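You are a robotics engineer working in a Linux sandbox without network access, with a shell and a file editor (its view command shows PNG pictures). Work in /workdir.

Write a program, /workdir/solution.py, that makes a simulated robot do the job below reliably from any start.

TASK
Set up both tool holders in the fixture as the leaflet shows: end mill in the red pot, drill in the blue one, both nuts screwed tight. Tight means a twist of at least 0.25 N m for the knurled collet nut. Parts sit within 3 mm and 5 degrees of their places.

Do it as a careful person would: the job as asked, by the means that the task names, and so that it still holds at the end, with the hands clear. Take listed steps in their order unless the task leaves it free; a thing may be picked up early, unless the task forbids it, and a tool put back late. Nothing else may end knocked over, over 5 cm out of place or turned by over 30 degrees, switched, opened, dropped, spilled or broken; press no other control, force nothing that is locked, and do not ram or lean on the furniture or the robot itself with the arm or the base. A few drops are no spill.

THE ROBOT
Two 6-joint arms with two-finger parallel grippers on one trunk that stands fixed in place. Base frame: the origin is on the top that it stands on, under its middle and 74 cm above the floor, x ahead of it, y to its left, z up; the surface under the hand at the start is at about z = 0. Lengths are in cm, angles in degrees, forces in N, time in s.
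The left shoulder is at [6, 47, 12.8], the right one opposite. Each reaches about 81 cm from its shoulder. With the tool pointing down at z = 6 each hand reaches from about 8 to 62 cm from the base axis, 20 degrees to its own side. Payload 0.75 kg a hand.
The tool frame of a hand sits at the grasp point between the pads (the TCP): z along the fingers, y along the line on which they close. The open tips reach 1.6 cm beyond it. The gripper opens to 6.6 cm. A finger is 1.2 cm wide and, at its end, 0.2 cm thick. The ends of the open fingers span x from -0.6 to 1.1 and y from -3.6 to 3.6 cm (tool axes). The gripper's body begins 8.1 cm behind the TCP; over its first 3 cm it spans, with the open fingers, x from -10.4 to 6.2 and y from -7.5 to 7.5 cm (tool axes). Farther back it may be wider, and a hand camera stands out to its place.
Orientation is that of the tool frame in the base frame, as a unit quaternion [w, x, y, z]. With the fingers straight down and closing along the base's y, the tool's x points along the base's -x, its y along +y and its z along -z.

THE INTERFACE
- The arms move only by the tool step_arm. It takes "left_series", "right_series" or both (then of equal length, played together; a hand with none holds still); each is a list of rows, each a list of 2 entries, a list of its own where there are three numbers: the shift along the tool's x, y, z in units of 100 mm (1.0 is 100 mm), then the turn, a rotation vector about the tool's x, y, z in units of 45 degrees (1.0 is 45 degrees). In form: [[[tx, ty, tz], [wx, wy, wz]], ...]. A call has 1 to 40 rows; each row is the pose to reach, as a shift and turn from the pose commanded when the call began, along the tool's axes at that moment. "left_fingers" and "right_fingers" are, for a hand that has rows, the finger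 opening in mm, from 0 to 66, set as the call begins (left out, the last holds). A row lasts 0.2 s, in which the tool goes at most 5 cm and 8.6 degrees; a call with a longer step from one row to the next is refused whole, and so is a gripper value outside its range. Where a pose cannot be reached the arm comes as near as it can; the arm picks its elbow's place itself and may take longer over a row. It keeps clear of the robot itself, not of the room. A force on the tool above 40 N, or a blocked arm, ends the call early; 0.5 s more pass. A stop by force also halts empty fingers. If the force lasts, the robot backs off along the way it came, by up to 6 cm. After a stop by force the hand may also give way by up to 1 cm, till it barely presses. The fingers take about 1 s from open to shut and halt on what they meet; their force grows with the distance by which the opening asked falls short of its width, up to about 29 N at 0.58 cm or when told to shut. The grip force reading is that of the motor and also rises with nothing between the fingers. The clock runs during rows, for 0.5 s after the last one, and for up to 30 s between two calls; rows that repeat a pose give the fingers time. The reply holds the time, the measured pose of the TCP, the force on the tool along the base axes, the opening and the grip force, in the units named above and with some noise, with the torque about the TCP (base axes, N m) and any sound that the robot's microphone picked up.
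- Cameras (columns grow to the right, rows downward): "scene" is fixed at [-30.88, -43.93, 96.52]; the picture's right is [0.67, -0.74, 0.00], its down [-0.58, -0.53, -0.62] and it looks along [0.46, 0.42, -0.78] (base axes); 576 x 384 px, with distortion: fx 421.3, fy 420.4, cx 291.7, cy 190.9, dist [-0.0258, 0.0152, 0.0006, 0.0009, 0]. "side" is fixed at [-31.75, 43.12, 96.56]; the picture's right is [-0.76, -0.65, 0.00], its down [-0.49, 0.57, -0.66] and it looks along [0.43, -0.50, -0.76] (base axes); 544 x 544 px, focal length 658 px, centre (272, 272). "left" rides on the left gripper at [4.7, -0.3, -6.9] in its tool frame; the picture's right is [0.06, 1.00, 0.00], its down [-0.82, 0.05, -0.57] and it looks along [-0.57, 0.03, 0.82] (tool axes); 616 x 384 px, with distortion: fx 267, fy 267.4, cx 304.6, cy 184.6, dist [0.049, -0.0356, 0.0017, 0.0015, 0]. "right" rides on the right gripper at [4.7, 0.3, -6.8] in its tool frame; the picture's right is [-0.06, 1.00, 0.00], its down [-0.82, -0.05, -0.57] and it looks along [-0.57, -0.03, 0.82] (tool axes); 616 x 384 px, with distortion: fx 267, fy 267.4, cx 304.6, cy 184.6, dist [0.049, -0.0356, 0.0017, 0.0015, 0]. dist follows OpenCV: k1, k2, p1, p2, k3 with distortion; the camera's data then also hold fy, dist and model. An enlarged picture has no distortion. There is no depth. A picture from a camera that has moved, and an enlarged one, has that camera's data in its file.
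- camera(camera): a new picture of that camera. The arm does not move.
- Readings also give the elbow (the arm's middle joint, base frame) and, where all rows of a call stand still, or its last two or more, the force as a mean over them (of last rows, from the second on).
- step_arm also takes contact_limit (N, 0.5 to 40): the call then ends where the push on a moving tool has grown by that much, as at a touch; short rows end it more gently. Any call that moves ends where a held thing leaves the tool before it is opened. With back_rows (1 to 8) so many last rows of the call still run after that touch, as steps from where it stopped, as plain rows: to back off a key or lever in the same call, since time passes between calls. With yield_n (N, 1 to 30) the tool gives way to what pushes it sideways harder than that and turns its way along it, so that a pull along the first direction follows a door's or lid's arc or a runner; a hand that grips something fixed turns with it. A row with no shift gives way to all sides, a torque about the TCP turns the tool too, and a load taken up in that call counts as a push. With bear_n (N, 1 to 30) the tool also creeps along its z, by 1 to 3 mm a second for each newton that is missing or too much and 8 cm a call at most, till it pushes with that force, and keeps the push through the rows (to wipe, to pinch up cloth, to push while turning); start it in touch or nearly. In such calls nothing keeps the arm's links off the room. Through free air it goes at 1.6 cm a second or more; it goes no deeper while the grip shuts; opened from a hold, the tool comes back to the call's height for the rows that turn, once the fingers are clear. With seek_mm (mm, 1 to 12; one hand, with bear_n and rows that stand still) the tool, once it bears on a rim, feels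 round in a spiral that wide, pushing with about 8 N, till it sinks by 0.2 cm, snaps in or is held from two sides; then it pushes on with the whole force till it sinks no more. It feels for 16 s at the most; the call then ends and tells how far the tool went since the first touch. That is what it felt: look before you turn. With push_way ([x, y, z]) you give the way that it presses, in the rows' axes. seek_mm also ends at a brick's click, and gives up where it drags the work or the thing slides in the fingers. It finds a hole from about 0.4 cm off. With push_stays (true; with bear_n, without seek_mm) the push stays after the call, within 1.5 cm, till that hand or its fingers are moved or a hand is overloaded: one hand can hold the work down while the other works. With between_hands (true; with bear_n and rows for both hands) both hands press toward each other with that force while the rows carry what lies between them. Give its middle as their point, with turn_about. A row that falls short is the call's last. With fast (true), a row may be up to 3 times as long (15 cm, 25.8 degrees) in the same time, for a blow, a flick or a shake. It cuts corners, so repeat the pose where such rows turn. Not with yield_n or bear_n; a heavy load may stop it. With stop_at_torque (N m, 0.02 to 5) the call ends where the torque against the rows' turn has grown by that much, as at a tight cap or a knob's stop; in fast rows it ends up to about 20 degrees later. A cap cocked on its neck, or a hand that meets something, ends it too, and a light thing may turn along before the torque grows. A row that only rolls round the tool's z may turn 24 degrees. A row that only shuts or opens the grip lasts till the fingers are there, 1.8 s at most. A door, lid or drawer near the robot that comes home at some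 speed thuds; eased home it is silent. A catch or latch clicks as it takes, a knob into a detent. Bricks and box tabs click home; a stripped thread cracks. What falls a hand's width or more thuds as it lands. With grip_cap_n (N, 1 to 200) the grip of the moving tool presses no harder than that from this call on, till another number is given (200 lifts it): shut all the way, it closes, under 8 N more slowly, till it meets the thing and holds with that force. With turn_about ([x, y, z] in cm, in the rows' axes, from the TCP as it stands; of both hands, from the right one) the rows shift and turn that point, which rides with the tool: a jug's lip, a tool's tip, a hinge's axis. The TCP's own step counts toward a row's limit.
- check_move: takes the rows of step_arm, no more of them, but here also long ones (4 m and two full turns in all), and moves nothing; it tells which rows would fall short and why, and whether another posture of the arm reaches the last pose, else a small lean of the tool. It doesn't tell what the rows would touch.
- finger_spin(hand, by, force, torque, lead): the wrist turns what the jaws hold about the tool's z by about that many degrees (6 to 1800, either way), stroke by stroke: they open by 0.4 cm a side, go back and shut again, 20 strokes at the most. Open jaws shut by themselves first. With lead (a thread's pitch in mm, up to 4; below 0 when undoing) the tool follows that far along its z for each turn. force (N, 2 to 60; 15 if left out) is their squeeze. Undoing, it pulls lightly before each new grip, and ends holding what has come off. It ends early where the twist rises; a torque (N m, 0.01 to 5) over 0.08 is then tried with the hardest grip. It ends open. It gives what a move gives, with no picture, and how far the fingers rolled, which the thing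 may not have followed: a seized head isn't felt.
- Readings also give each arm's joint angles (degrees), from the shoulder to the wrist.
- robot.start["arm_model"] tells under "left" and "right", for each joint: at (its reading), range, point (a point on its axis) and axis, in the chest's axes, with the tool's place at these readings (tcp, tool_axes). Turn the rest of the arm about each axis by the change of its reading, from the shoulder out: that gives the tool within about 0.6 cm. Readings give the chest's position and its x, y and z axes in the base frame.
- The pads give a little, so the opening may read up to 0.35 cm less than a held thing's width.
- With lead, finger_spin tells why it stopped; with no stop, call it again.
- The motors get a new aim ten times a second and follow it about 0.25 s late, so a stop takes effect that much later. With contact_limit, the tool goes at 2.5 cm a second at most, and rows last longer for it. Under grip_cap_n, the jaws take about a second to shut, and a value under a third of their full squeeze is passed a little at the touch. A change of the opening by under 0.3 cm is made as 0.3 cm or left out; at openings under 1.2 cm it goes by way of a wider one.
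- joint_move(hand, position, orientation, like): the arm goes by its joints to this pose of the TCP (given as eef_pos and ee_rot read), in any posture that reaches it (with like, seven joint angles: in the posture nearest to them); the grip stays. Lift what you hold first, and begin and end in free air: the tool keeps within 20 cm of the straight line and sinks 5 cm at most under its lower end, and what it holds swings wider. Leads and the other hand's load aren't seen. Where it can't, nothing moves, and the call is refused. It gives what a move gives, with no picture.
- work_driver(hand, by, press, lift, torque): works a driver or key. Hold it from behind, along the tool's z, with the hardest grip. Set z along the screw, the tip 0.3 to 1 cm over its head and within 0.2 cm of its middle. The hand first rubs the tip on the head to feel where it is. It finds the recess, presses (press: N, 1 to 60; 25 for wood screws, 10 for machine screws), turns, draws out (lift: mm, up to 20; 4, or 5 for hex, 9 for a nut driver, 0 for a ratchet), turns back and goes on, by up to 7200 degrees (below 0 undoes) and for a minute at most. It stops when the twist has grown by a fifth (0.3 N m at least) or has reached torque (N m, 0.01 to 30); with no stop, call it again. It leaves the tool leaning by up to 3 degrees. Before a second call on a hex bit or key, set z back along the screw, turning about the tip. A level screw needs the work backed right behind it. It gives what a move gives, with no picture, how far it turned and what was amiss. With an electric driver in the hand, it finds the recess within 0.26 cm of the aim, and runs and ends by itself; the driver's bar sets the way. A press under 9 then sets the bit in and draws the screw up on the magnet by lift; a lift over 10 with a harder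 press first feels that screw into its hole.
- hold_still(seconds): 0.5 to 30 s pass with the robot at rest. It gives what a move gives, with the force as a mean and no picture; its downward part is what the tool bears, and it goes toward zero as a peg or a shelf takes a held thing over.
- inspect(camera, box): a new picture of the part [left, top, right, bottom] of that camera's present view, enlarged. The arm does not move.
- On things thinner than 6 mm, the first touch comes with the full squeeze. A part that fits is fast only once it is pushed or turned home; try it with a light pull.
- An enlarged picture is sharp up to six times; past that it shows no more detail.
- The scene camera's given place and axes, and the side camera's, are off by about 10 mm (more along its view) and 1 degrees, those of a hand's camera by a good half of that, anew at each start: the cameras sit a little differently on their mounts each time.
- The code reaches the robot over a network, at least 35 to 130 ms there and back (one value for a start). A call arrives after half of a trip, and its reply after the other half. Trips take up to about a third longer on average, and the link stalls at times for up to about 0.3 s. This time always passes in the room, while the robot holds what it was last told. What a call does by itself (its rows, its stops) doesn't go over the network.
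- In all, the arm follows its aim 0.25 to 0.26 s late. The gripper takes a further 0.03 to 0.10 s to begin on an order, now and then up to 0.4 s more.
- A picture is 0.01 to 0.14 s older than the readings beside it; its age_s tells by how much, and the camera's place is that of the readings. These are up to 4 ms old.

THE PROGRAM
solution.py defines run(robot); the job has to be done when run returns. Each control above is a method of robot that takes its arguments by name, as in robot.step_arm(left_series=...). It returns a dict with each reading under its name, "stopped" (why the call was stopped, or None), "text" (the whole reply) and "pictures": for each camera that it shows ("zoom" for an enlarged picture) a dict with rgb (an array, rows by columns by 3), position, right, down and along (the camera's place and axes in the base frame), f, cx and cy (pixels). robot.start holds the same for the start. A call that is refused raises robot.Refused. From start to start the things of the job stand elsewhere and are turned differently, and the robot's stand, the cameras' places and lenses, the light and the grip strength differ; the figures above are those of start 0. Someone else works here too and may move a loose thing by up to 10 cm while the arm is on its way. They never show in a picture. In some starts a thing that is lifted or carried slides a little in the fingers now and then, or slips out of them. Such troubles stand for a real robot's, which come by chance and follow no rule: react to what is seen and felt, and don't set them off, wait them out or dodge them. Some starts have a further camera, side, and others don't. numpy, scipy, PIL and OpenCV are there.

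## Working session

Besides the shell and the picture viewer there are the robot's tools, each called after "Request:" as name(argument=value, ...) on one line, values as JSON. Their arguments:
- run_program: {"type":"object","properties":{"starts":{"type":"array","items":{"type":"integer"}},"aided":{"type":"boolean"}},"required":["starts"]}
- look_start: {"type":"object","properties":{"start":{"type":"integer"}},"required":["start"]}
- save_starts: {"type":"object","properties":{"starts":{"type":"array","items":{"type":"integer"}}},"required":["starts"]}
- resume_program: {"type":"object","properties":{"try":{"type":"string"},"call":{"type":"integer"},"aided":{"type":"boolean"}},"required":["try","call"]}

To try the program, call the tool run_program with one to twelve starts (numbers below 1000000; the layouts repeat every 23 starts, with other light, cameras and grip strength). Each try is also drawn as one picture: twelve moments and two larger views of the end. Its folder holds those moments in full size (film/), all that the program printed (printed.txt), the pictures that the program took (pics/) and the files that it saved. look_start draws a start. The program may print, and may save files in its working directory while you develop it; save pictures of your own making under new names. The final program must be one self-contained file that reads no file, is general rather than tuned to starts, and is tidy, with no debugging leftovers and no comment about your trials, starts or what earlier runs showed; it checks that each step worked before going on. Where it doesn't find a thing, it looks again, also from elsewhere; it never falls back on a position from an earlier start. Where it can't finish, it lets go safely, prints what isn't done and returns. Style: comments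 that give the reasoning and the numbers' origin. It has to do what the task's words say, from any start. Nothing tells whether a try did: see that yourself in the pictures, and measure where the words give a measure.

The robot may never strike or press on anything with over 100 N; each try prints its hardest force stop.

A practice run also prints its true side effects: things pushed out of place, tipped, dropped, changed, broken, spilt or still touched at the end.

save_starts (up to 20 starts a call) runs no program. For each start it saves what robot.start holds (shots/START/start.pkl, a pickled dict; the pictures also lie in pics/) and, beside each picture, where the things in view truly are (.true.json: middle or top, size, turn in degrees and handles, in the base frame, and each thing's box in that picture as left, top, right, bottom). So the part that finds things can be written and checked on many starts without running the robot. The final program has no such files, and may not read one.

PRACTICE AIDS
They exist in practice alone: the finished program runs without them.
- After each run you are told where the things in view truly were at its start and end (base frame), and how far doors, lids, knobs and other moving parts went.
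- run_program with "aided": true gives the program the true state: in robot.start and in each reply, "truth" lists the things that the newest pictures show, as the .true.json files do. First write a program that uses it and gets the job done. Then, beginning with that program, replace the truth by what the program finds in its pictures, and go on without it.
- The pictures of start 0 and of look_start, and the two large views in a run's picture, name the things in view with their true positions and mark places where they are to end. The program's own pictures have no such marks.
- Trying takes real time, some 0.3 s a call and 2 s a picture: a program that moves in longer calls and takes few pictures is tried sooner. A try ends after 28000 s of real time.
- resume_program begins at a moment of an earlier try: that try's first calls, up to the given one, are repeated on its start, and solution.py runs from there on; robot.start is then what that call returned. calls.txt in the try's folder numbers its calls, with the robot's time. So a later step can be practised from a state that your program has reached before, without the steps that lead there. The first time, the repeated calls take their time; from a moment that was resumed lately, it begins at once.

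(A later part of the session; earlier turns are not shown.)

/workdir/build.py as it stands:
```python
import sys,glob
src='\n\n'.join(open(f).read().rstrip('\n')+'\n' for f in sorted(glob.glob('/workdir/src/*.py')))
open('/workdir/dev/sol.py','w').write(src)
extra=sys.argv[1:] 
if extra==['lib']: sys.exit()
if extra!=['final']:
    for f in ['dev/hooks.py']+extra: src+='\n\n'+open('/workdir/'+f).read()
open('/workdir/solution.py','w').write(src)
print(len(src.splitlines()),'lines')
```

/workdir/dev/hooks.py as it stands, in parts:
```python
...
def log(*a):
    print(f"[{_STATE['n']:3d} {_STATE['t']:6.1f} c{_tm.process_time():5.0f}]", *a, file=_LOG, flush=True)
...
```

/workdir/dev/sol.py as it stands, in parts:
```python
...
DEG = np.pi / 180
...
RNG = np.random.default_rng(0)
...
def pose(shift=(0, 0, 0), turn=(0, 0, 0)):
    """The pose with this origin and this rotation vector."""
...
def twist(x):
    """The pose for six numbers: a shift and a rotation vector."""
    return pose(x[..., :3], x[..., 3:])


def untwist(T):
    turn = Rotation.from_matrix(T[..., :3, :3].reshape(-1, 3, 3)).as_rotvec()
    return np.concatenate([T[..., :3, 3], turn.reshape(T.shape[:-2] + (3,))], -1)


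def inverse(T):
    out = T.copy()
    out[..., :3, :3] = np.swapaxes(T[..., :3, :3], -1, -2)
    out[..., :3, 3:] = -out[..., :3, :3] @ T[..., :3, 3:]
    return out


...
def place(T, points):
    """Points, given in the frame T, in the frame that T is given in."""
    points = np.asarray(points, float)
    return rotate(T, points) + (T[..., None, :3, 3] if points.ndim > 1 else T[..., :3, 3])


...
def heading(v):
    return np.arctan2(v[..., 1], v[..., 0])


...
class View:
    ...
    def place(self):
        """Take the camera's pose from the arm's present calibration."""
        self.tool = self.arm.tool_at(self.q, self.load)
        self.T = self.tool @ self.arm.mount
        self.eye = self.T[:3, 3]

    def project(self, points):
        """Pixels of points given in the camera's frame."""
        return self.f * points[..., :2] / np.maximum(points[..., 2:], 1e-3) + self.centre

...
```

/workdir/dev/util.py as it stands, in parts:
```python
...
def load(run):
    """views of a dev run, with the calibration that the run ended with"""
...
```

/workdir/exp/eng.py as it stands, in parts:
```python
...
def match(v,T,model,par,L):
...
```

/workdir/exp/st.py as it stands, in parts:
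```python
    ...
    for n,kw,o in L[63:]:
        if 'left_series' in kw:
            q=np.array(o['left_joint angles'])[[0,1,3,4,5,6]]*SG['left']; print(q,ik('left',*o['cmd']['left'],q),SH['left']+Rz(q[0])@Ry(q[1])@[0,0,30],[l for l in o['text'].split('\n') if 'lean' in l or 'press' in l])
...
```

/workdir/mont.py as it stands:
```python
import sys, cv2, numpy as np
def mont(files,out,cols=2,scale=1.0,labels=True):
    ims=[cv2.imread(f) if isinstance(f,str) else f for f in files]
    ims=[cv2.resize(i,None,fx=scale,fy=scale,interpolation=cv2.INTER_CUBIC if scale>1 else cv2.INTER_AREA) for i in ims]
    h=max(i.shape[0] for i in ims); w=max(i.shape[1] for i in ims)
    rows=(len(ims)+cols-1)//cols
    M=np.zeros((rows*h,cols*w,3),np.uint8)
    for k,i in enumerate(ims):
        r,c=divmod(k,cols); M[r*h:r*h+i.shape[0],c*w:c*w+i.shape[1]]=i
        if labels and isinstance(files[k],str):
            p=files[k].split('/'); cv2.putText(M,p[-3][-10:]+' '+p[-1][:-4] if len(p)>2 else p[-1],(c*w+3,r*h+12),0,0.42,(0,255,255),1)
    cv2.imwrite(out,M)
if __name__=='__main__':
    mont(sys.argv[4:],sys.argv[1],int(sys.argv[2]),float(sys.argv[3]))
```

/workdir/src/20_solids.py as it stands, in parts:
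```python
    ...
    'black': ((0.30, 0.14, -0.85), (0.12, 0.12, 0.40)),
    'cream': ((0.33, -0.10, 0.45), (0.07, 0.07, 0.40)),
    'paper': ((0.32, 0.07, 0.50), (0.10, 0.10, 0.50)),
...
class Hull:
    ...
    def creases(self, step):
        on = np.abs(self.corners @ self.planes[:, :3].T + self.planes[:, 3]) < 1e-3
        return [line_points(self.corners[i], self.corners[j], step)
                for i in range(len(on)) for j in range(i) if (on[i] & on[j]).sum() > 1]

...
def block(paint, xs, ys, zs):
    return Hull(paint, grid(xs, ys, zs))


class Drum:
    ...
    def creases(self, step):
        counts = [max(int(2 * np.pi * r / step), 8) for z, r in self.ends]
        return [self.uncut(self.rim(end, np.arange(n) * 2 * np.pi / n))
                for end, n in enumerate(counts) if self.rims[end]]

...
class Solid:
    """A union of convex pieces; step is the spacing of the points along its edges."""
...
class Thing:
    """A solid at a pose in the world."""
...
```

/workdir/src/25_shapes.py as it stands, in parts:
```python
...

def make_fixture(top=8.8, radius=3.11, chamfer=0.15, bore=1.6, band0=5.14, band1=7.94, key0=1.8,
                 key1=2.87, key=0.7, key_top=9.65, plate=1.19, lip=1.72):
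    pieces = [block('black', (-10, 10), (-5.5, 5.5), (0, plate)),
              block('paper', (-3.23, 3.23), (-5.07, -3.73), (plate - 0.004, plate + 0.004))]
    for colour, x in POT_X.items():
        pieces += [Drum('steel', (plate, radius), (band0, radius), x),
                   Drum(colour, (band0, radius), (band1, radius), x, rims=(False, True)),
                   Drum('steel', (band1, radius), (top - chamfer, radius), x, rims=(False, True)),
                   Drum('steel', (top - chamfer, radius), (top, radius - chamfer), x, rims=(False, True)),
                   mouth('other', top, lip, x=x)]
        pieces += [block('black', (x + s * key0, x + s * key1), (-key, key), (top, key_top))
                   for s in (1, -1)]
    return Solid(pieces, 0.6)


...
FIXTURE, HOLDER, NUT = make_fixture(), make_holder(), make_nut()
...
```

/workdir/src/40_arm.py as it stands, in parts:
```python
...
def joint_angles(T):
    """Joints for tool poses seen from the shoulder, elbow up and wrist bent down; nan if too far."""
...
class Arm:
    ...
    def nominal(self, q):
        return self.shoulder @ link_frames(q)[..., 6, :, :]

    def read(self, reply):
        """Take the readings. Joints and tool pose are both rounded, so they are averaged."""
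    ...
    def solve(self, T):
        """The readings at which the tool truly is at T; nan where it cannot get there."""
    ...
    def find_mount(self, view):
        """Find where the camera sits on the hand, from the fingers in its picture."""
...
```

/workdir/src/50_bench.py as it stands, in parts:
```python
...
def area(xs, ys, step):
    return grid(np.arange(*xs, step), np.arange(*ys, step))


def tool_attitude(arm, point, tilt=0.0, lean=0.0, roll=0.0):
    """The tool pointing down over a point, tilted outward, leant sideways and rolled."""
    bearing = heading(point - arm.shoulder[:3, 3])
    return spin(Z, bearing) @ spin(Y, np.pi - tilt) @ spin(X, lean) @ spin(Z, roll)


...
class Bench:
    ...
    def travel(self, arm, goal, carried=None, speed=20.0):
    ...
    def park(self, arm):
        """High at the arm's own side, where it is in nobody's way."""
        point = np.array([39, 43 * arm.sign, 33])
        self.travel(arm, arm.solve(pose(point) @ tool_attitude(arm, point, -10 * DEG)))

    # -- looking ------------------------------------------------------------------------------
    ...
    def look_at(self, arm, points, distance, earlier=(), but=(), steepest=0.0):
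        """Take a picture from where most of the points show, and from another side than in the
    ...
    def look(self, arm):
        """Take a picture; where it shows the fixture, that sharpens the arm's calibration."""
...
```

View /workdir/v/a.png

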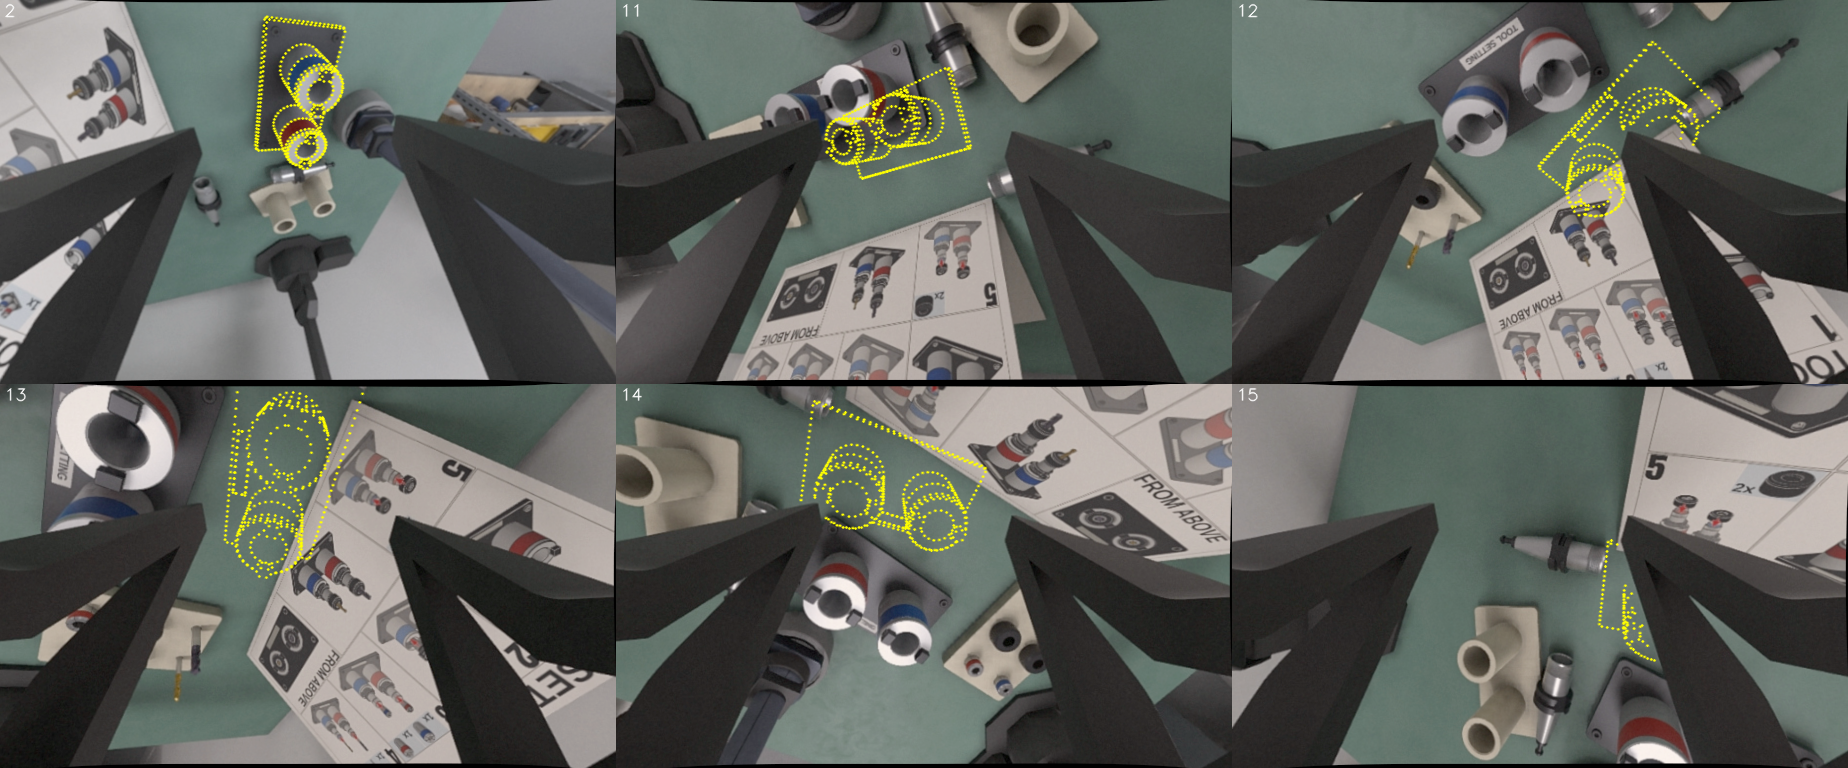

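```bash
cd /workdir; ls runs/002_start0/pics runs/003_start0/pics runs/004_start2/pics | grep -v json | tr '\n' ' '; python3 mont.py v/a.png 4 0.6 runs/002_start0/pics/*zoom*.png runs/003_start0/pics/*zoom*.png runs/004_start2/pics/*zoom*.png; cat shots/0/pics/000_side.true.json | head -c 900; ls shots/0 shots/0/pics
```

```text
runs/002_start0/pics: 000_left.png 000_right.png 000_scene.png 000_side.png 001_zoom.png 002_zoom.png 003_zoom.png 004_zoom.png 005_zoom.png 006_zoom.png 007_zoom.png 008_zoom.png 009_zoom.png  runs/003_start0/pics: 000_left.png 000_right.png 000_scene.png 000_side.png 002_right.png 004_right.png 005_zoom.png 008_right.png 010_right.png 011_zoom.png 013_right.png 016_right.png 019_right.png 022_right.png 024_right.png 026_right.png 029_right.png 031_left.png 033_left.png 035_zoom.png 037_left.png 038_zoom.png 039_zoom.png 040_side.png 041_scene.png  runs/004_start2/pics: 000_left.png 000_right.png 000_scene.png 000_side.png 002_left.png 003_zoom.png 006_left.png 007_zoom.png 009_left.png 010_zoom.png 013_left.png 014_zoom.png 016_left.png 017_zoom.png 020_left.png 021_zoom.png 023_left.png 024_zoom.png 026_left.png 027_zoom.png 030_left.png 031_zoom.png 033_scene.png 034_zoom.png 035_side.png 036_zoom.png 037_scene.png 038_zoom.png {"time_s": 0.0, "things": [{"name": "tightening fixture", "centre": [18.3, -9.0, 5.0], "size": [20.0, 11.0, 10.0], "yaw": 0.0, "tilt": 0, "foot_top_z": [0.0, 10.0], "box": [189, 262, 308, 366]}, {"name": "tool holder", "centre": [20.2, 17.2, 2.3], "size": [4.3, 4.6, 12.9], "yaw": -130.0, "tilt": 90, "foot_top_z": [-0.7, 5.3], "box": [117, 369, 147, 445]}, {"name": "red collet", "centre": [9.7, -24.7, 2.5], "size": [2.4, 2.4, 3.4], "yaw": -82.0, "tilt": 0, "foot_top_z": [0.8, 4.2], "box": [332, 273, 346, 290]}, {"name":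 "end mill", "centre": [22.6, -23.0, 4.9], "size": [1.2, 1.2, 8.3], "yaw": -82.0, "tilt": 0, "foot_top_z": [0.8, 9.1], "box": [276, 230, 283, 260]}, {"name": "tool holder", "centre": [20.3, 23.9, 1.9], "size": [4.3, 4.6, 12.9], "yaw": -6.0, "tilt": 77, "foot_top_z": [-1.6, 5.5], "box": [77, 410, 130, 465]}, {"name": "blue collet", "centre": [10.6, -31.6, 2.5], "size": [2.4,shots/0:
pics
start.pkl

shots/0/pics:
000_left.json
000_left.png
000_left.true.json
000_right.json
000_right.png
000_right.true.json
000_scene.json
000_scene.png
000_scene.true.json
000_side.json
000_side.png
000_side.true.json
```

View /workdir/v/a.png

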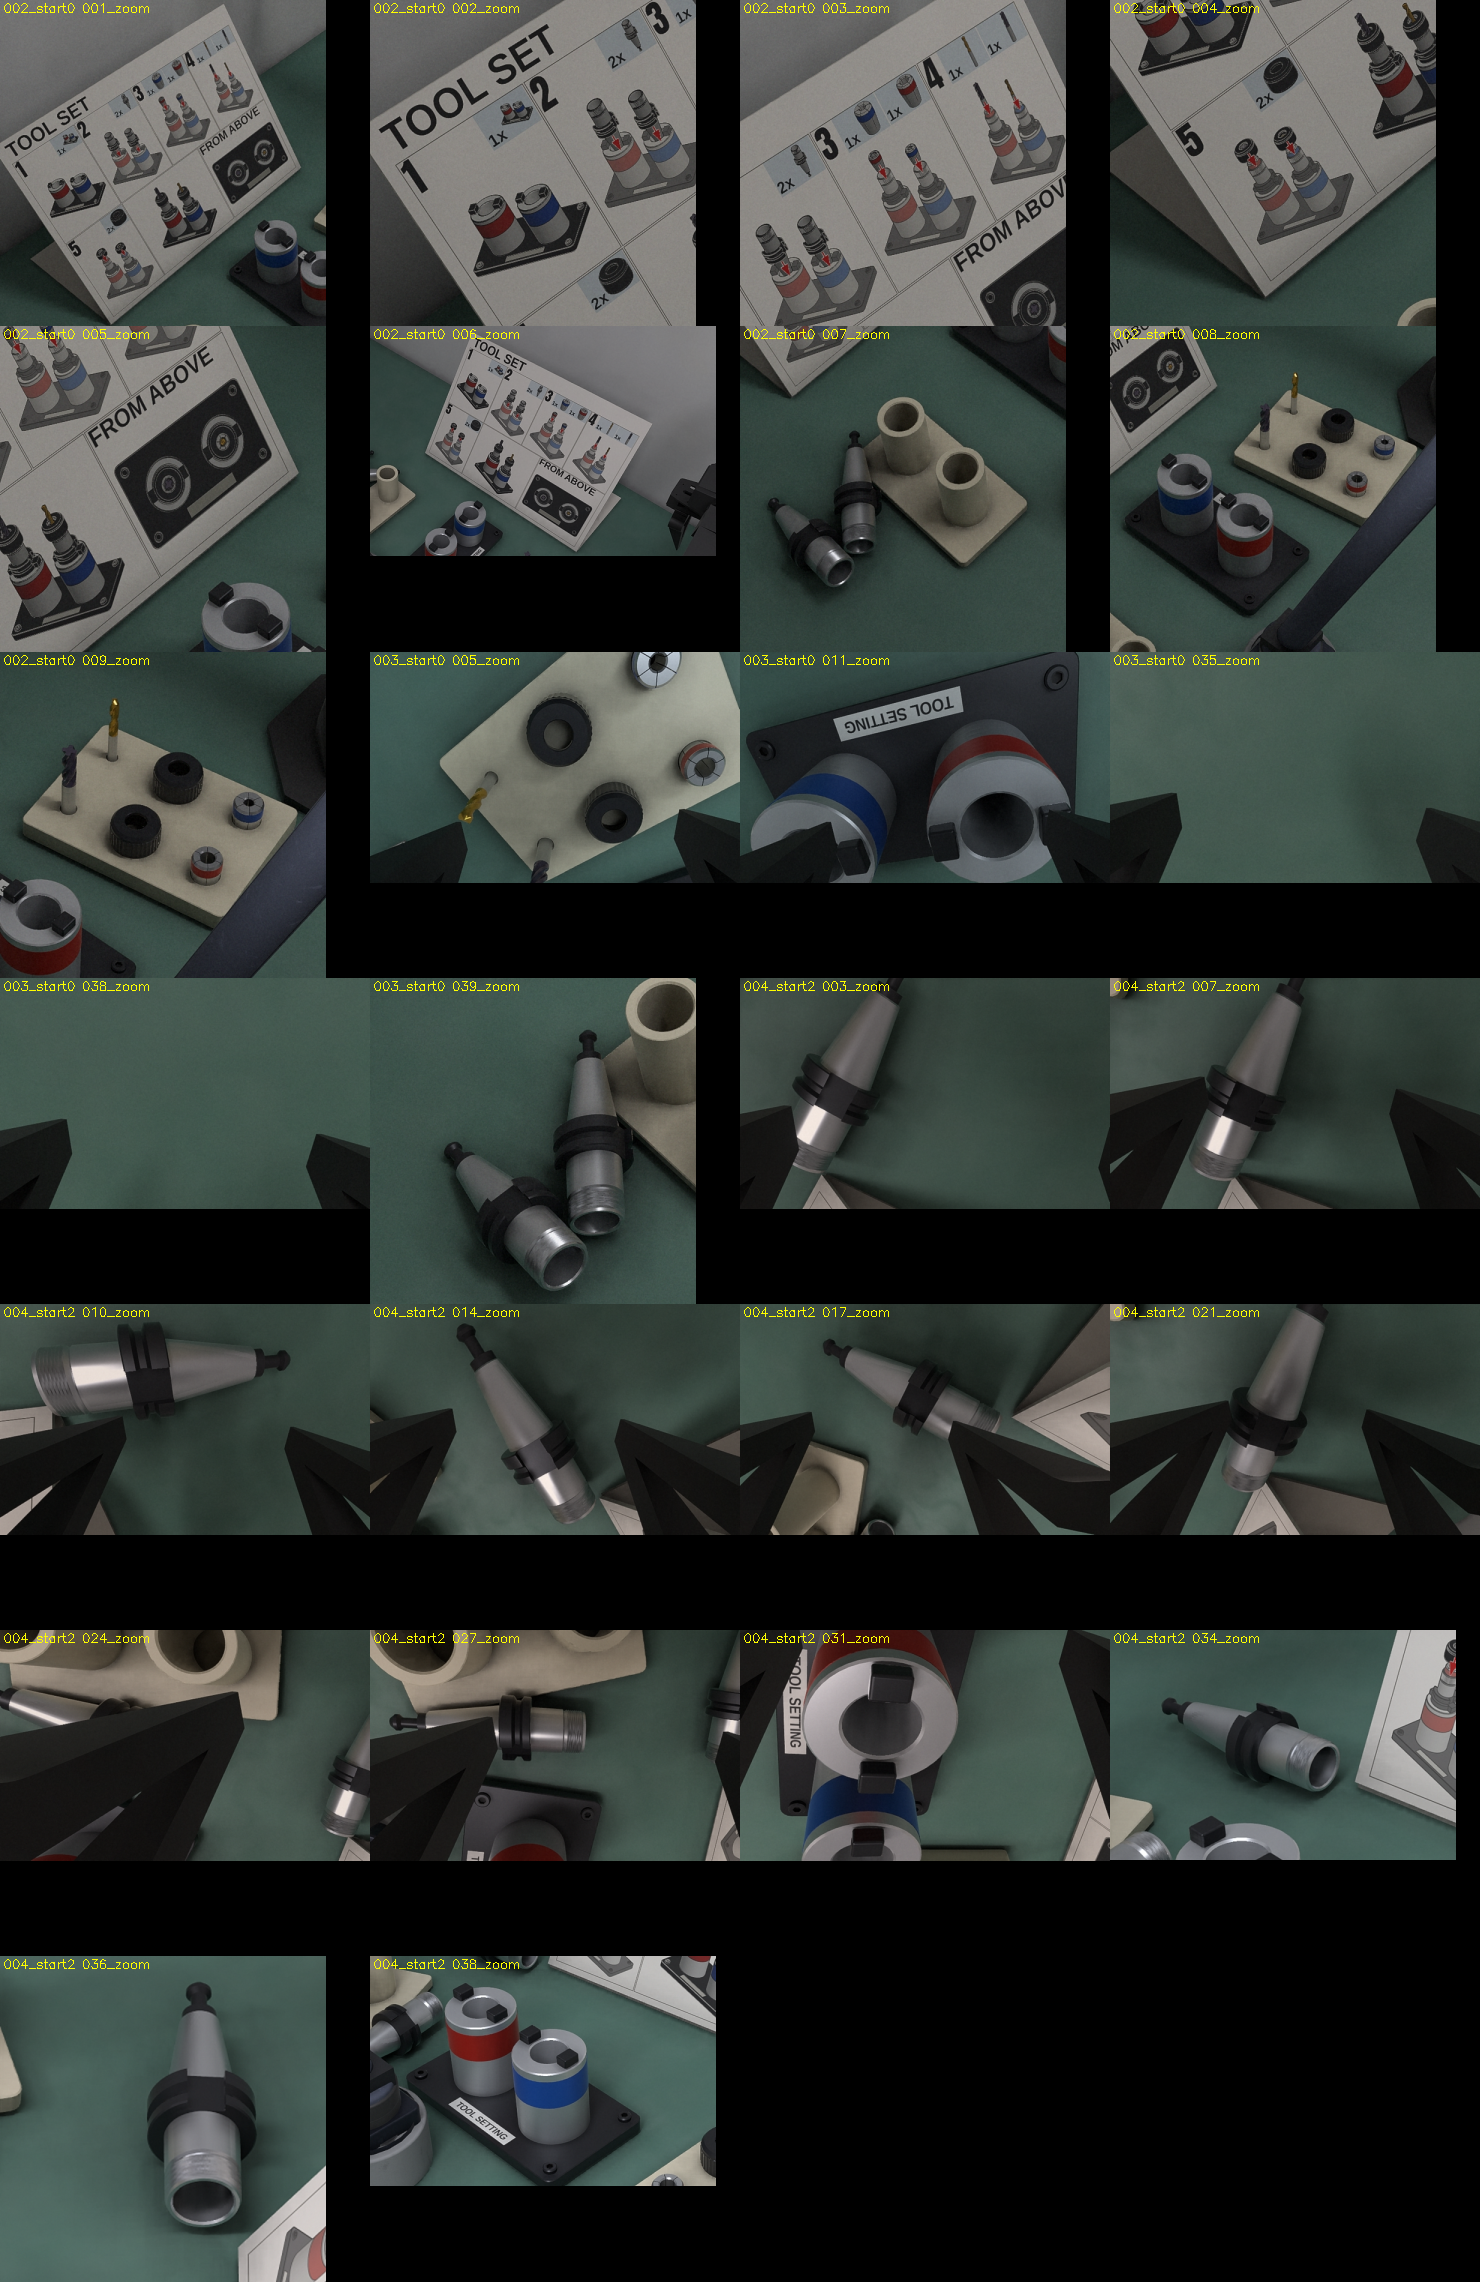

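```bash
cd /workdir; cat runs/004_start2/pics/002_left.json; echo; cat runs/004_start2/pics/003_zoom.json; echo; python3 - <<'E'
import json
for t in json.load(open('/workdir/shots/11/pics/000_side.true.json'))['things']: print({k:v for k,v in t.items() if k!='box'})
E
python3 - <<'E'
p='/workdir/src/25_shapes.py'; s=open(p).read()
s=s.replace("""top=8.8, radius=3.11, chamfer=0.15, bore=1.6, band0=5.14, band1=7.94, key0=1.8,
                 key1=2.87, key=0.7, key_top=9.65, plate=1.19, lip=1.72):
    pieces = [block('black', (-10, 10), (-5.5, 5.5), (0, plate)),""","""top=9.1, radius=3.11, chamfer=0.15, band0=5.44, band1=8.24, key0=1.8,
                 key1=2.87, key=0.7, key_top=9.95, plate=1.49, lip=1.72, under=0.3, px=10, py=5.5):
    pieces = [block('plate', (-px, px), (-py, py), (under, plate)),""")
open(p,'w').write(s)
p='/workdir/src/20_solids.py'; s=open(p).read()
s=s.replace("""    'cream':""","""    'plate': ((0.30, 0.14, -0.60), (0.12, 0.12, 0.45)),
    'cream':""")
open(p,'w').write(s)
p='/workdir/src/50_bench.py'; s=open(p).read()
s=s.replace("""        point = np.array([39, 43 * arm.sign, 33])
        self.travel(arm, arm.solve(pose(point) @ tool_attitude(arm, point, -10 * DEG)))
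""","""        self.travel(arm, np.array([-5 * arm.sign, 0, 75, 0, 105, 0]) * DEG)
""")
open(p,'w').write(s)
E
cat > dev/x_zoom.py <<'E'
@wrap_run
def run(robot):
    b=Bench(robot); V={}
    truth=robot.start['truth']
    for arm in (b.right,b.left):
        log(arm.find_mount(arm.first_view))
        b.park(arm)
    for arm in (b.right,b.left):
        views=[]
        for k in range(4):
            f=b.things.get('fixture')
            pts=np.c_[area((6,26),(-16,6),4),np.full(30,4)] if f is None else place(f.T,FIXTURE.creases[::12,:3])
            views.append(b.look_at(arm,pts,36 if k==0 else 30,views,but=['fixture'],steepest=15*DEG))
        b.park(arm)
    b.unseen[1]=Thing(Solid([block('other', (-12, 36), (-40, 40), (0, 11))]))
    tf=[t for t in truth if 'fixture' in t['name']][0]
    W=b.things['fixture'].T@inverse(pose(np.array(tf['centre'])*(1,1,0),Z*tf['yaw']*DEG))
    log('W',W[:3,3],heading(W[:3,0])/DEG)
    nuts=0
    for t in sorted(truth,key=lambda t:t['centre'][1]):
        n=t['name']
        if any(w in n for w in('leaflet','board','stand')): continue
        if 'nut' in n:
            nuts+=1
            if nuts>1: continue
        arm=b.left if 'holder' in n else b.right
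        if arm is b.left and b.right.q[0]>10*DEG: b.park(b.right)
        c=place(W,t['centre']); r=np.linalg.norm(t['size'])/2
        if 'fixture' in n: c=place(b.things['fixture'].T,(-4.5,0,8)); r=5
        pts=c+RNG.normal(size=(12,3))*r*0.3; views=[]
        for k in range(3):
            try: v=b.look_at(arm,pts,24,views,but=['fixture'] if 'fixture' in n else [],steepest=(40,30,0)[k]*DEG)
            except Stuck as e: log(e); continue
            views.append(v)
            L=place(inverse(v.T),c); u=v.project(L); h=max(32,r*1.05*v.f/L[2]); w=h*616/384
            x0=np.clip(u[0]-w,0,616-2*w); y0=np.clip(u[1]-h,0,384-2*h)
            z=arm.look([int(x0),int(y0),int(x0+2*w),int(y0+2*h)]); z.rec.update(terms=arm.terms.copy(), seat=arm.seat, mount=arm.mount,target=t,W=W)
    for arm in (b.right,b.left): b.park(arm)
E
python3 build.py dev/x_zoom.py; sed -i 's/^        tail.*//' dev/fake.py; grep -n "truth" dev/fake.py | head
```

```text
{"position": [24.62, 22.73, 29.27], "right": [0.747, 0.6644, 0.025], "down": [0.593, -0.6827, 0.427], "along": [0.3008, -0.3041, -0.9039], "f": 267.0, "cx": 304.6, "cy": 184.6, "fy": 267.4, "dist": [0.049, -0.0356, 0.0017, 0.0015, 0], "model": "radial", "age_s": 0.048}
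{"position": [24.62, 22.73, 29.27], "right": [0.747, 0.6644, 0.025], "down": [0.593, -0.6827, 0.427], "along": [0.3008, -0.3041, -0.9039], "f": 733.2, "cx": 366.6, "cy": 392.7, "age_s": 0.032}
{'name': 'tightening fixture', 'centre': [18.4, -4.1, 5.0], 'size': [20.0, 11.0, 10.0], 'yaw': -177.0, 'tilt': 0, 'foot_top_z': [0.0, 10.0]}
{'name': 'tool holder', 'centre': [7.9, 4.5, 2.1], 'size': [4.3, 4.6, 12.9], 'yaw': -23.0, 'tilt': 90, 'foot_top_z': [0.0, 4.3]}
{'name': 'red collet', 'centre': [12.4, -16.8, 1.7], 'size': [2.4, 2.4, 3.4], 'yaw': 105.0, 'tilt': 0, 'foot_top_z': [0.0, 3.4]}
{'name': 'end mill', 'centre': [25.2, -22.3, 4.9], 'size': [1.2, 1.2, 8.3], 'yaw': -94.0, 'tilt': 0, 'foot_top_z': [0.8, 9.1]}
{'name': 'tool holder', 'centre': [20.2, 16.7, 8.0], 'size': [4.3, 4.6, 12.9], 'yaw': -78.0, 'tilt': 0, 'foot_top_z': [1.6, 14.5]}
{'name': 'blue collet', 'centre': [4.9, -25.6, 1.1], 'size': [2.4, 2.4, 3.4], 'yaw': 169.0, 'tilt': 83, 'foot_top_z': [-0.3, 2.6]}
{'name': 'twist drill', 'centre': [24.7, -29.3, 4.9], 'size': [0.8, 0.8, 8.2], 'yaw': -94.0, 'tilt': 0, 'foot_top_z': [0.8, 9.0]}
{'name': 'knurled collet nut', 'centre': [18.8, -21.9, 3.3], 'size': [4.1, 4.1, 2.4], 'yaw': -94.0, 'tilt': 0, 'foot_top_z': [2.1, 4.5]}
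{'name': 'knurled collet nut', 'centre': [18.3, -28.8, 3.3], 'size': [4.1, 4.1, 2.4], 'yaw': -94.0, 'tilt': 0, 'foot_top_z': [2.1, 4.5]}
{'name': 'collet board', 'centre': [18.2, -25.3, 1.2], 'size': [13.5, 19.0, 2.4], 'yaw': -94.0, 'tilt': 0, 'foot_top_z': [0.0, 2.5]}
{'name': 'tool set leaflet', 'centre': [44.9, -11.8, 13.3], 'size': [42.0, 19.3, 26.5], 'yaw': -93.0, 'tilt': 0, 'foot_top_z': [0.0, 26.5]}
{'name': 'taper stand', 'centre': [16.1, 15.8, 4.3], 'size': [9.0, 17.0, 8.7], 'yaw': -78.0, 'tilt': 0, 'foot_top_z': [0.0, 8.7]}
1236 lines
```

Request:
run_program(starts=[11,3,14], aided=true)

```text
start 11: the program ran to its end; ended at 142 s after 95 calls; force stops 0; side effects: none; picture: runs/011_start11/film.png
truly, at the start (base frame, cm): tightening fixture middle [18.4, -4.1, 5.0], turned -177.0 degrees; tool holder middle [7.9, 4.5, 2.1], turned -23.0 degrees; red collet middle [12.4, -16.8, 1.7], turned 105.0 degrees; end mill middle [25.2, -22.3, 4.9], turned -94.0 degrees; tool holder middle [20.2, 16.7, 8.0], turned -78.0 degrees; blue collet middle [4.9, -25.6, 1.1], turned 169.0 degrees; twist drill middle [24.7, -29.3, 4.9], turned -94.0 degrees; knurled collet nut middle [18.8, -21.9, 3.3], turned -94.0 degrees; knurled collet nut middle [18.3, -28.8, 3.3], turned -94.0 degrees; collet board middle [18.2, -25.3, 1.2], turned -94.0 degrees; tool set leaflet middle [44.9, -11.8, 13.3], turned -93.0 degrees; taper stand middle [16.1, 15.8, 4.3], turned -78.0 degrees
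truly, at the end (base frame, cm): tightening fixture middle [18.4, -4.1, 5.0], turned -177.0 degrees; tool holder middle [7.9, 4.5, 2.1], turned -23.0 degrees; red collet middle [12.4, -16.8, 1.7], turned 105.0 degrees; end mill middle [25.2, -22.3, 4.9], turned -94.0 degrees; tool holder middle [20.2, 16.7, 8.0], turned -78.0 degrees; blue collet middle [4.9, -25.6, 1.1], turned 169.0 degrees; twist drill middle [24.7, -29.3, 4.9], turned -94.0 degrees; knurled collet nut middle [18.8, -21.9, 3.3], turned -94.0 degrees; knurled collet nut middle [18.3, -28.8, 3.3], turned -94.0 degrees; tool set leaflet middle [44.9, -11.8, 13.3], turned -93.0 degrees; collet board middle [18.2, -25.3, 1.2], turned -94.0 degrees

start 3: the program ran to its end; ended at 94 s after 56 calls; force stops 0; side effects: none; picture: runs/011_start3/film.png
truly, at the start (base frame, cm): tightening fixture middle [13.0, -4.0, 5.0], turned -90.0 degrees; tool holder middle [8.2, 14.1, 6.4], turned 140.0 degrees; red collet middle [28.0, -32.4, 1.7], turned -37.0 degrees; end mill middle [22.9, -22.8, 4.9], turned -88.0 degrees; tool holder middle [13.5, 9.2, 2.0], turned 108.0 degrees; blue collet middle [10.2, -30.3, 2.5], turned -88.0 degrees; twist drill middle [23.2, -29.8, 4.9], turned -88.0 degrees; knurled collet nut middle [16.5, -23.1, 3.3], turned -88.0 degrees; knurled collet nut middle [16.8, -30.1, 3.3], turned -88.0 degrees; collet board middle [16.2, -26.6, 1.2], turned -88.0 degrees
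truly, at the end (base frame, cm): tightening fixture middle [13.0, -4.0, 5.0], turned -90.0 degrees; tool holder middle [8.2, 14.1, 6.4], turned 140.0 degrees; red collet middle [28.0, -32.4, 1.7], turned -37.0 degrees; end mill middle [22.9, -22.8, 4.9], turned -88.0 degrees; tool holder middle [13.5, 9.2, 2.0], turned 108.0 degrees; blue collet middle [10.2, -30.3, 2.5], turned -88.0 degrees; twist drill middle [23.2, -29.8, 4.9], turned -88.0 degrees; knurled collet nut middle [16.5, -23.1, 3.3], turned -88.0 degrees; knurled collet nut middle [16.8, -30.1, 3.3], turned -88.0 degrees; taper stand middle [13.4, 18.3, 4.3], turned -98.0 degrees; tool set leaflet middle [38.2, 3.7, 13.3], turned -87.0 degrees; collet board middle [16.2, -26.6, 1.2], turned -88.0 degrees
^^^^^^^^^^^^^^^^^^^^^^^^^^^^^^^^^^^^^^^^^^^^^^^^^^^
  File "solution.py", line 1055, in travel
    raise Stuck(f'no clear way for the {arm.side} arm')
<run_path>.Stuck: no clear way for the right arm

start 14: the program ran to its end; ended at 105 s after 66 calls; force stops 0; side effects: none; picture: runs/011_start14/film.png
truly, at the start (base frame, cm): tightening fixture middle [13.0, -4.0, 5.0], turned -90.0 degrees; tool holder middle [10.9, 17.1, 6.5], turned 69.0 degrees; red collet middle [9.2, -25.5, 2.5], turned -82.0 degrees; end mill middle [22.0, -23.6, 4.9], turned -82.0 degrees; tool holder middle [18.9, 10.4, 2.3], turned 85.0 degrees; blue collet middle [10.2, -32.4, 2.5], turned -82.0 degrees; twist drill middle [23.0, -30.6, 4.9], turned -82.0 degrees; knurled collet nut middle [15.7, -24.5, 3.3], turned -82.0 degrees; knurled collet nut middle [16.7, -31.5, 3.3], turned -82.0 degrees; collet board middle [15.8, -28.1, 1.2], turned -82.0 degrees; tool set leaflet middle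 [45.2, -17.6, 13.3], turned -91.0 degrees; taper stand middle [20.1, 16.0, 4.3], turned -102.0 degrees
truly, at the end (base frame, cm): tightening fixture middle [13.0, -4.0, 5.0], turned -90.0 degrees; tool holder middle [10.9, 17.1, 6.5], turned 69.0 degrees; red collet middle [9.2, -25.5, 2.5], turned -82.0 degrees; end mill middle [22.0, -23.6, 4.9], turned -82.0 degrees; tool holder middle [18.9, 10.4, 2.3], turned 85.0 degrees; blue collet middle [10.2, -32.4, 2.5], turned -82.0 degrees; twist drill middle [23.0, -30.6, 4.9], turned -82.0 degrees; knurled collet nut middle [15.7, -24.5, 3.3], turned -82.0 degrees; knurled collet nut middle [16.7, -31.5, 3.3], turned -82.0 degrees; collet board middle [15.8, -28.1, 1.2], turned -82.0 degrees; tool set leaflet middle [45.2, -17.6, 13.3], turned -91.0 degrees
           ~~~~~~~~~~~~^^
Refused: row 8 steps farther than a row can; nothing moved
```

```bash
cd /workdir; tail -32 runs/011_start14/log.txt | cut -c1-200; tail -5 runs/011_start14/calls.txt | cut -c1-600; grep -h "look" runs/011_start3/log.txt | tail -2
```

```text
[ 43   75.9 c    7] look 24 right tcp [ 21.19 -40.98  22.5 ] q [-12. -33. 127.  26. 102. -73.] anch True (np.float64(0.85), 259, 0.06)
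[ 46   80.3 c    7] look 26 right tcp [ 16.68 -37.98  23.22] q [ -4. -52. 133.  28.  97. -29.] anch True (np.float64(0.9), 416, 0.1)
[ 49   83.7 c    7] look 28 right tcp [ 12.42 -41.96  19.33] q [ -9. -31. 137.  18. 116. -44.] anch True (np.float64(0.88), 342, 0.05)
[ 52   87.4 c    7] look 30 right tcp [  9.63 -39.33  17.7 ] q [ -9. -47. 146.  25. 111. -19.] anch False (np.float64(0.89), 46, 0.04)
[ 55   94.5 c    8] look 32 right tcp [ 11.36 -29.52  26.06] q [  64.  -37.  117.    7.   94. -131.] anch False (np.float64(0.86), 37, 0.05)
[ 58   99.5 c    8] look 34 right tcp [ 17.18 -31.24  22.47] q [  26.  -49.  136.   28.   76. -117.] anch True (np.float64(0.88), 421, 0.13)
[ 61  102.6 c    8] look 36 right tcp [ 20.91 -29.84  25.64] q [  21.  -38.  125.   32.   82. -167.] anch True (np.float64(0.82), 416, 0.07)
[ 64  104.5 c    8] look 38 right tcp [ 18.45 -29.01  26.98] q [  26.  -36.  121.   32.   89. -175.] anch True (np.float64(0.86), 289, 0.06)
[ 65  104.5 c    8] Traceback (most recent call last):
  File "solution.py", line 1191, in run
    try: f(_Spy(robot))
         ~^^^^^^^^^^^^^
  File "solution.py", line 1230, in run
    try: v=b.look_at(arm,pts,24,views,but=['fixture'] if 'fixture' in n else [],steepest=(40,30,0)[k]*DEG)
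           ~~~~~~~~~^^^^^^^^^^^^^^^^^^^^^^^^^^^^^^^^^^^^^^^^^^^^^^^^^^^^^^^^^^^^^^^^^^^^^^^^^^^^^^^^^^^^^^
  File "solution.py", line 1104, in look_at
    if not arm.follow(path, opening=WIDE_OPEN):
           ~~~~~~~~~~^^^^^^^^^^^^^^^^^^^^^^^^^
  File "solution.py", line 926, in follow
    done = self.send(np.array([np.interp(times, cost, joint) for joint in aims.T]).T, **options)
  File "solution.py", line 898, in send
    self.read(self.robot.step_arm(**options))
              ~~~~~~~~~~~~~~~~~~~^^^^^^^^^^^
  File "solution.py", line 1154, in call
    r = getattr(s.r, name)(**kw); _STATE['n'] += 1; s.note(r)
           ~~~~~~~~~~~~^^
Refused: row 8 steps farther than a row can; nothing moved

61 102.7 s camera
62 102.9 s inspect
63 104.5 s step_arm
64 104.6 s camera
65 104.8 s inspect
[ 52   91.1 c    8] look 30 left tcp [ 3.54 13.49 20.76] q [-104.   -6.  102.   17.   85. -136.] anch True (np.float64(0.77), 155, 0.03)
[ 55   93.8 c    9] look 32 left tcp [ 9.07 11.22 20.32] q [ -82.    2.   92.   -4.   91. -135.] anch False (np.float64(0.75), 73, 0.09)
```

```bash
cd /workdir; python3 build.py lib; cat > dev/t2.py <<'E'
from util import *
b,R=load('011_start14')
a=b.right
calls=[c for c in R['calls'] if c[0]=='step_arm']
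mx=0
for n,kw,r in calls:
    rows=np.array(kw.get('right_series',kw.get('left_series'))).reshape(-1,6)*np.repeat([10,45],3); d=np.diff(np.vstack([0*rows[0],rows]),axis=0)
    P=twist(np.vstack([0*rows[0],rows])*np.repeat([1,DEG],3)); g=untwist(inverse(P[:-1])@P[1:])
    print(len(rows),np.linalg.norm(d[:,:3],axis=1).max().round(2),np.linalg.norm(d[:,3:],axis=1).max().round(2),(np.linalg.norm(g[:,3:],axis=1).max()/DEG).round(2),r['right_joint angles'],r['stopped'])
print(calls[-1][2]['text'])
E
python3 dev/t2.py | tail -32
```

```text
22 2.65 7.62 7.61 [-13.7, -14.1, 0.0, 131.6, 24.9, 104.4, -90.8] None
13 1.42 7.01 7.01 [-17.2, -16.7, 0.0, 135.9, 26.2, 102.7, -85.0] None
11 1.6 7.27 7.27 [-13.2, -17.0, 0.0, 119.9, 27.2, 105.3, -80.4] None
12 1.74 6.76 6.76 [-11.6, -33.5, 0.0, 126.9, 26.4, 101.6, -73.1] None
16 1.94 7.39 7.39 [-3.9, -51.6, 0.0, 133.5, 28.5, 97.4, -29.2] None
12 2.01 7.37 7.37 [-8.7, -30.7, 0.0, 137.5, 18.2, 115.6, -44.6] None
15 1.14 7.22 7.22 [-8.6, -47.3, 0.0, 145.8, 24.5, 110.8, -18.9] None
30 3.11 355.96 7.54 [64.4, -37.2, 0.0, 117.2, 6.7, 94.3, -130.9] None
20 1.31 7.11 7.1 [25.7, -49.5, 0.0, 135.8, 28.1, 76.5, -117.7] None
10 2.39 7.96 7.96 [20.7, -38.0, 0.0, 125.2, 32.5, 81.8, -167.8] None
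20 3.74 7.36 7.2 [25.2, -36.5, 0.0, 121.4, 32.7, 88.7, -175.4] None
time: 104.5
left_eef_pos: [40.15, 44.0, 31.77]
left_ee_rot: [0.013, 0.043, 0.999, -0.011]
left_ft_force: [0.8, -0.4, -0.8]
left_moment: [-0.03, 0.0, -0.01]
left_grip_width: 6.6
left_grasp_force: 0.0
left_joint angles: [4.4, -1.8, 0.0, 74.8, 1.2, 105.4, -0.3]
left_elbow: [11.0, 46.6, 43.0]
right_eef_pos: [18.38, -29.24, 26.42]
right_ee_rot: [-0.286, 0.941, 0.18, -0.021]
right_ft_force: [-3.5, -3.2, -7.6]
right_moment: [0.12, -0.17, -0.18]
right_grip_width: 6.6
right_grasp_force: 0.1
right_joint angles: [25.2, -36.5, 0.0, 121.4, 32.7, 88.7, -175.4]
right_elbow: [-5.8, -52.61, 40.5]
right hand out of reach, approached as far as the arm can: row 4 (row 4: joint 6 at its end (1 is at the shoulder); short by 1.0 cm and 6.0 degrees)
right joints allow a turn about the tool's z of: [350.0, 0.0]
chest position: [-0.01, 0.0, 12.78]
chest axes: [[1.0, 0.0, 0.0], [0.0, 1.0, 0.0], [0.0, 0.0, 1.0]]
```

```bash
cd /workdir; cat >> dev/t2.py <<'E'
print('----')
for i in (-2,-1):
    a.read(calls[i-1][2]); rows=np.array(calls[i][1]['right_series']).reshape(-1,6)*np.repeat([10,45*DEG],3)
    print(joint_angles(inverse(a.shoulder)@a.nominal(a.q)@twist(rows))/DEG)
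print(R['arms']['right']['trim']/DEG,R['arms']['right']['terms'][:12]/DEG)
E
python3 dev/t2.py | sed -n '/----/,$p'
```

```text
----
[[  25.59  -49.01  135.13   28.16   77.7  -119.77]
 [  25.33  -48.    133.88   28.6    80.15 -124.12]
 [  24.74  -46.46  131.97   29.9    83.86 -131.05]
 [  23.94  -44.92  130.04   31.92   87.53 -138.4 ]
 [  22.95  -43.39  128.08   34.57   91.1  -146.06]
 [  22.34  -41.52  126.61   34.94   89.64 -153.37]
 [  21.73  -39.42  125.38   33.62   85.57 -160.52]
 [  21.18  -37.99  124.53   32.64   83.01 -165.37]
 [  20.86  -37.27  124.1    32.14   81.78 -167.81]
 [  20.86  -37.27  124.1    32.14   81.78 -167.81]]
[[  21.34  -37.82  124.58   32.53   82.98 -168.97]
 [  22.67  -37.39  123.47   32.62   85.29 -171.42]
 [  24.69  -36.73  121.79   32.87   88.72 -175.17]
 [  26.73  -36.04  120.13   33.26   92.12 -178.98]
 [  28.78  -35.33  118.47   33.78   95.48  177.15]
 [  33.06  -33.91  115.99   31.38   97.63  177.62]
 [  40.41  -31.47  112.53   24.91   98.31 -175.96]
 [  47.97  -28.88  109.21   18.26   99.12 -169.29]
 [  55.65  -26.16  106.09   11.49  100.08 -162.42]
 [  63.36  -23.32  103.19    4.71  101.18 -155.41]
 [  71.    -20.4   100.55   -2.02  102.42 -148.33]
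 [  78.49  -17.42   98.2    -8.6   103.75 -141.2 ]
 [  85.76  -14.41   96.13  -14.94  105.17 -134.07]
 [  92.77  -11.38   94.33  -20.98  106.65 -126.94]
 [  99.49   -8.36   92.8   -26.67  108.2  -119.83]
 [ 105.67   -5.49   91.76  -31.65  109.43 -112.98]
 [ 105.28   -5.53   98.33  -29.8   102.13 -110.95]
 [ 104.95   -5.34  102.86  -29.26   97.83 -108.99]
 [ 104.76   -5.24  105.11  -29.01   95.69 -108.04]
 [ 104.76   -5.24  105.11  -29.01   95.69 -108.04]]
[[-0.65 -3.03  7.32 -2.07 -3.37  8.48]
 [-2.32 -5.7   5.77 -2.59 -6.86  7.37]] [-0.56  0.06 -0.06  1.94 -0.58 -1.32  0.    0.01  0.05 -0.   -0.07  0.  ]
```

```bash
cd /workdir; cat > dev/t3.py <<'E'
import pickle,glob,re,numpy as np
np.set_printoptions(precision=2,suppress=True,linewidth=190)
for f in sorted(glob.glob('runs/01[01]*/rec.pkl')):
    R=pickle.load(open(f,'rb'))
    for i,(n,kw,r) in enumerate(R['calls']):
        for l in r['text'].split('\n'):
            if n=='step_arm' and not re.match(r'(time|left_|right_|chest|\w+ joints allow)',l): print(f[5:16],i,len(kw.get('right_series',kw.get('left_series'))),l[:230],r[('right' if 'right_series' in kw else 'left')+'_joint angles'])
    print(f[5:16],'trim',[np.abs(R['arms'][s]['trim']*57.3).max(0) for s in ('left','right')])
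print(R['calls'][0][2].keys())
E
python3 dev/t3.py
```

```text
010_start0/ trim [array([0.21, 0.32, 0.37, 0.5 , 0.13, 0.  ]), array([0.24, 0.38, 0.17, 0.66, 0.31, 0.08])]
010_start11 trim [array([0.19, 0.46, 0.58, 0.53, 0.16, 0.15]), array([0.32, 0.34, 0.06, 0.59, 0.29, 0.66])]
010_start14 trim [array([0.36, 0.23, 0.21, 0.71, 0.24, 0.18]), array([0.67, 0.16, 0.32, 1.1 , 0.24, 0.27])]
010_start15 trim [array([0.3 , 0.48, 0.08, 0.51, 0.29, 0.34]), array([0.16, 0.11, 0.4 , 0.61, 0.31, 0.28])]
010_start16 trim [array([0.16, 0.07, 0.38, 0.06, 0.22, 0.24]), array([0.48, 0.32, 0.26, 1.  , 0.28, 0.18])]
010_start19 trim [array([0.25, 0.16, 0.33, 0.55, 0.28, 0.04]), array([0.58, 0.12, 0.4 , 0.84, 0.17, 0.54])]
010_start2/ trim [array([0.22, 0.36, 0.13, 0.48, 0.03, 0.34]), array([0.35, 0.38, 0.22, 0.79, 0.13, 0.15])]
010_start3/ trim [array([0.26, 0.55, 0.81, 0.71, 0.38, 0.11]), array([0.96, 0.34, 0.45, 1.06, 0.29, 0.33])]
010_start4/ trim [array([0.46, 0.35, 0.46, 0.55, 0.25, 0.25]), array([0.42, 0.48, 0.21, 0.89, 0.23, 0.31])]
010_start6/ trim [array([0.35, 0.37, 0.11, 0.54, 0.15, 0.05]), array([0.64, 0.22, 0.09, 0.39, 0.38, 0.3 ])]
010_start7/ trim [array([0.11, 0.59, 0.47, 0.52, 0.19, 0.09]), array([0.56, 0.44, 0.32, 0.92, 0.23, 0.58])]
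010_start8/ trim [array([0.28, 0.7 , 0.59, 0.49, 0.49, 0.19]), array([0.68, 0.56, 0.66, 0.66, 0.23, 0.53])]
011_start11 trim [array([0.45, 0.6 , 0.1 , 0.67, 0.34, 0.53]), array([0.36, 0.36, 0.29, 0.82, 0.48, 0.33])]
011_start14 23 9 right hand out of reach, approached as far as the arm can: row 3 (row 3: the arm would meet the robot's body; short by 0.8 cm and 4.0 degrees) [-22.4, -48.4, 0.0, 139.4, 15.3, 112.3, -73.0]
011_start14 50 15 right hand out of reach, approached as far as the arm can: row 13 (row 13: the arm would meet the robot's body; short by 0.9 cm and 7.0 degrees) [-8.6, -47.3, 0.0, 145.8, 24.5, 110.8, -18.9]
011_start14 62 20 right hand out of reach, approached as far as the arm can: row 4 (row 4: joint 6 at its end (1 is at the shoulder); short by 1.0 cm and 6.0 degrees) [25.2, -36.5, 0.0, 121.4, 32.7, 88.7, -175.4]
011_start14 trim [array([0.32, 0.27, 0.25, 0.4 , 0.25, 0.08]), array([2.32, 5.7 , 7.32, 2.59, 6.86, 8.48])]
011_start3/ 32 17 right hand out of reach, approached as far as the arm can: row 11 (row 11: the arm would meet the robot's body; short by 0.6 cm and 8.0 degrees) [-95.1, -50.8, 0.0, 140.5, 7.5, 121.5, 112.6]
011_start3/ 35 28 right hand out of reach, approached as far as the arm can: row 12 (row 12: the arm would meet the robot's body; short by 0.2 cm and 3.0 degrees) [-68.7, -56.3, 0.0, 138.6, 11.4, 120.8, 63.5]
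011_start3/ 38 19 right hand out of reach, approached as far as the arm can: row 10 (row 10: joint 5 at its end (1 is at the shoulder); short by 1.1 cm and 8.0 degrees) [-71.2, -51.2, 0.0, 125.8, -1.3, 125.5, 111.8]
011_start3/ trim [array([0.09, 0.32, 0.21, 0.2 , 0.28, 0.32]), array([1.7 , 0.96, 2.17, 1.21, 2.16, 0.79])]
dict_keys(['stopped', 'text', 'time', 'left_eef_pos', 'left_ee_rot', 'left_ft_force', 'left_moment', 'left_grip_width', 'left_grasp_force', 'left_joint angles', 'left_elbow', 'right_eef_pos', 'right_ee_rot', 'right_ft_force', 'right_moment', 'right_grip_width', 'right_grasp_force', 'right_joint angles', 'right_elbow', "right joints allow a turn about the tool's z of", 'chest position', 'chest axes', 'truth'])
```

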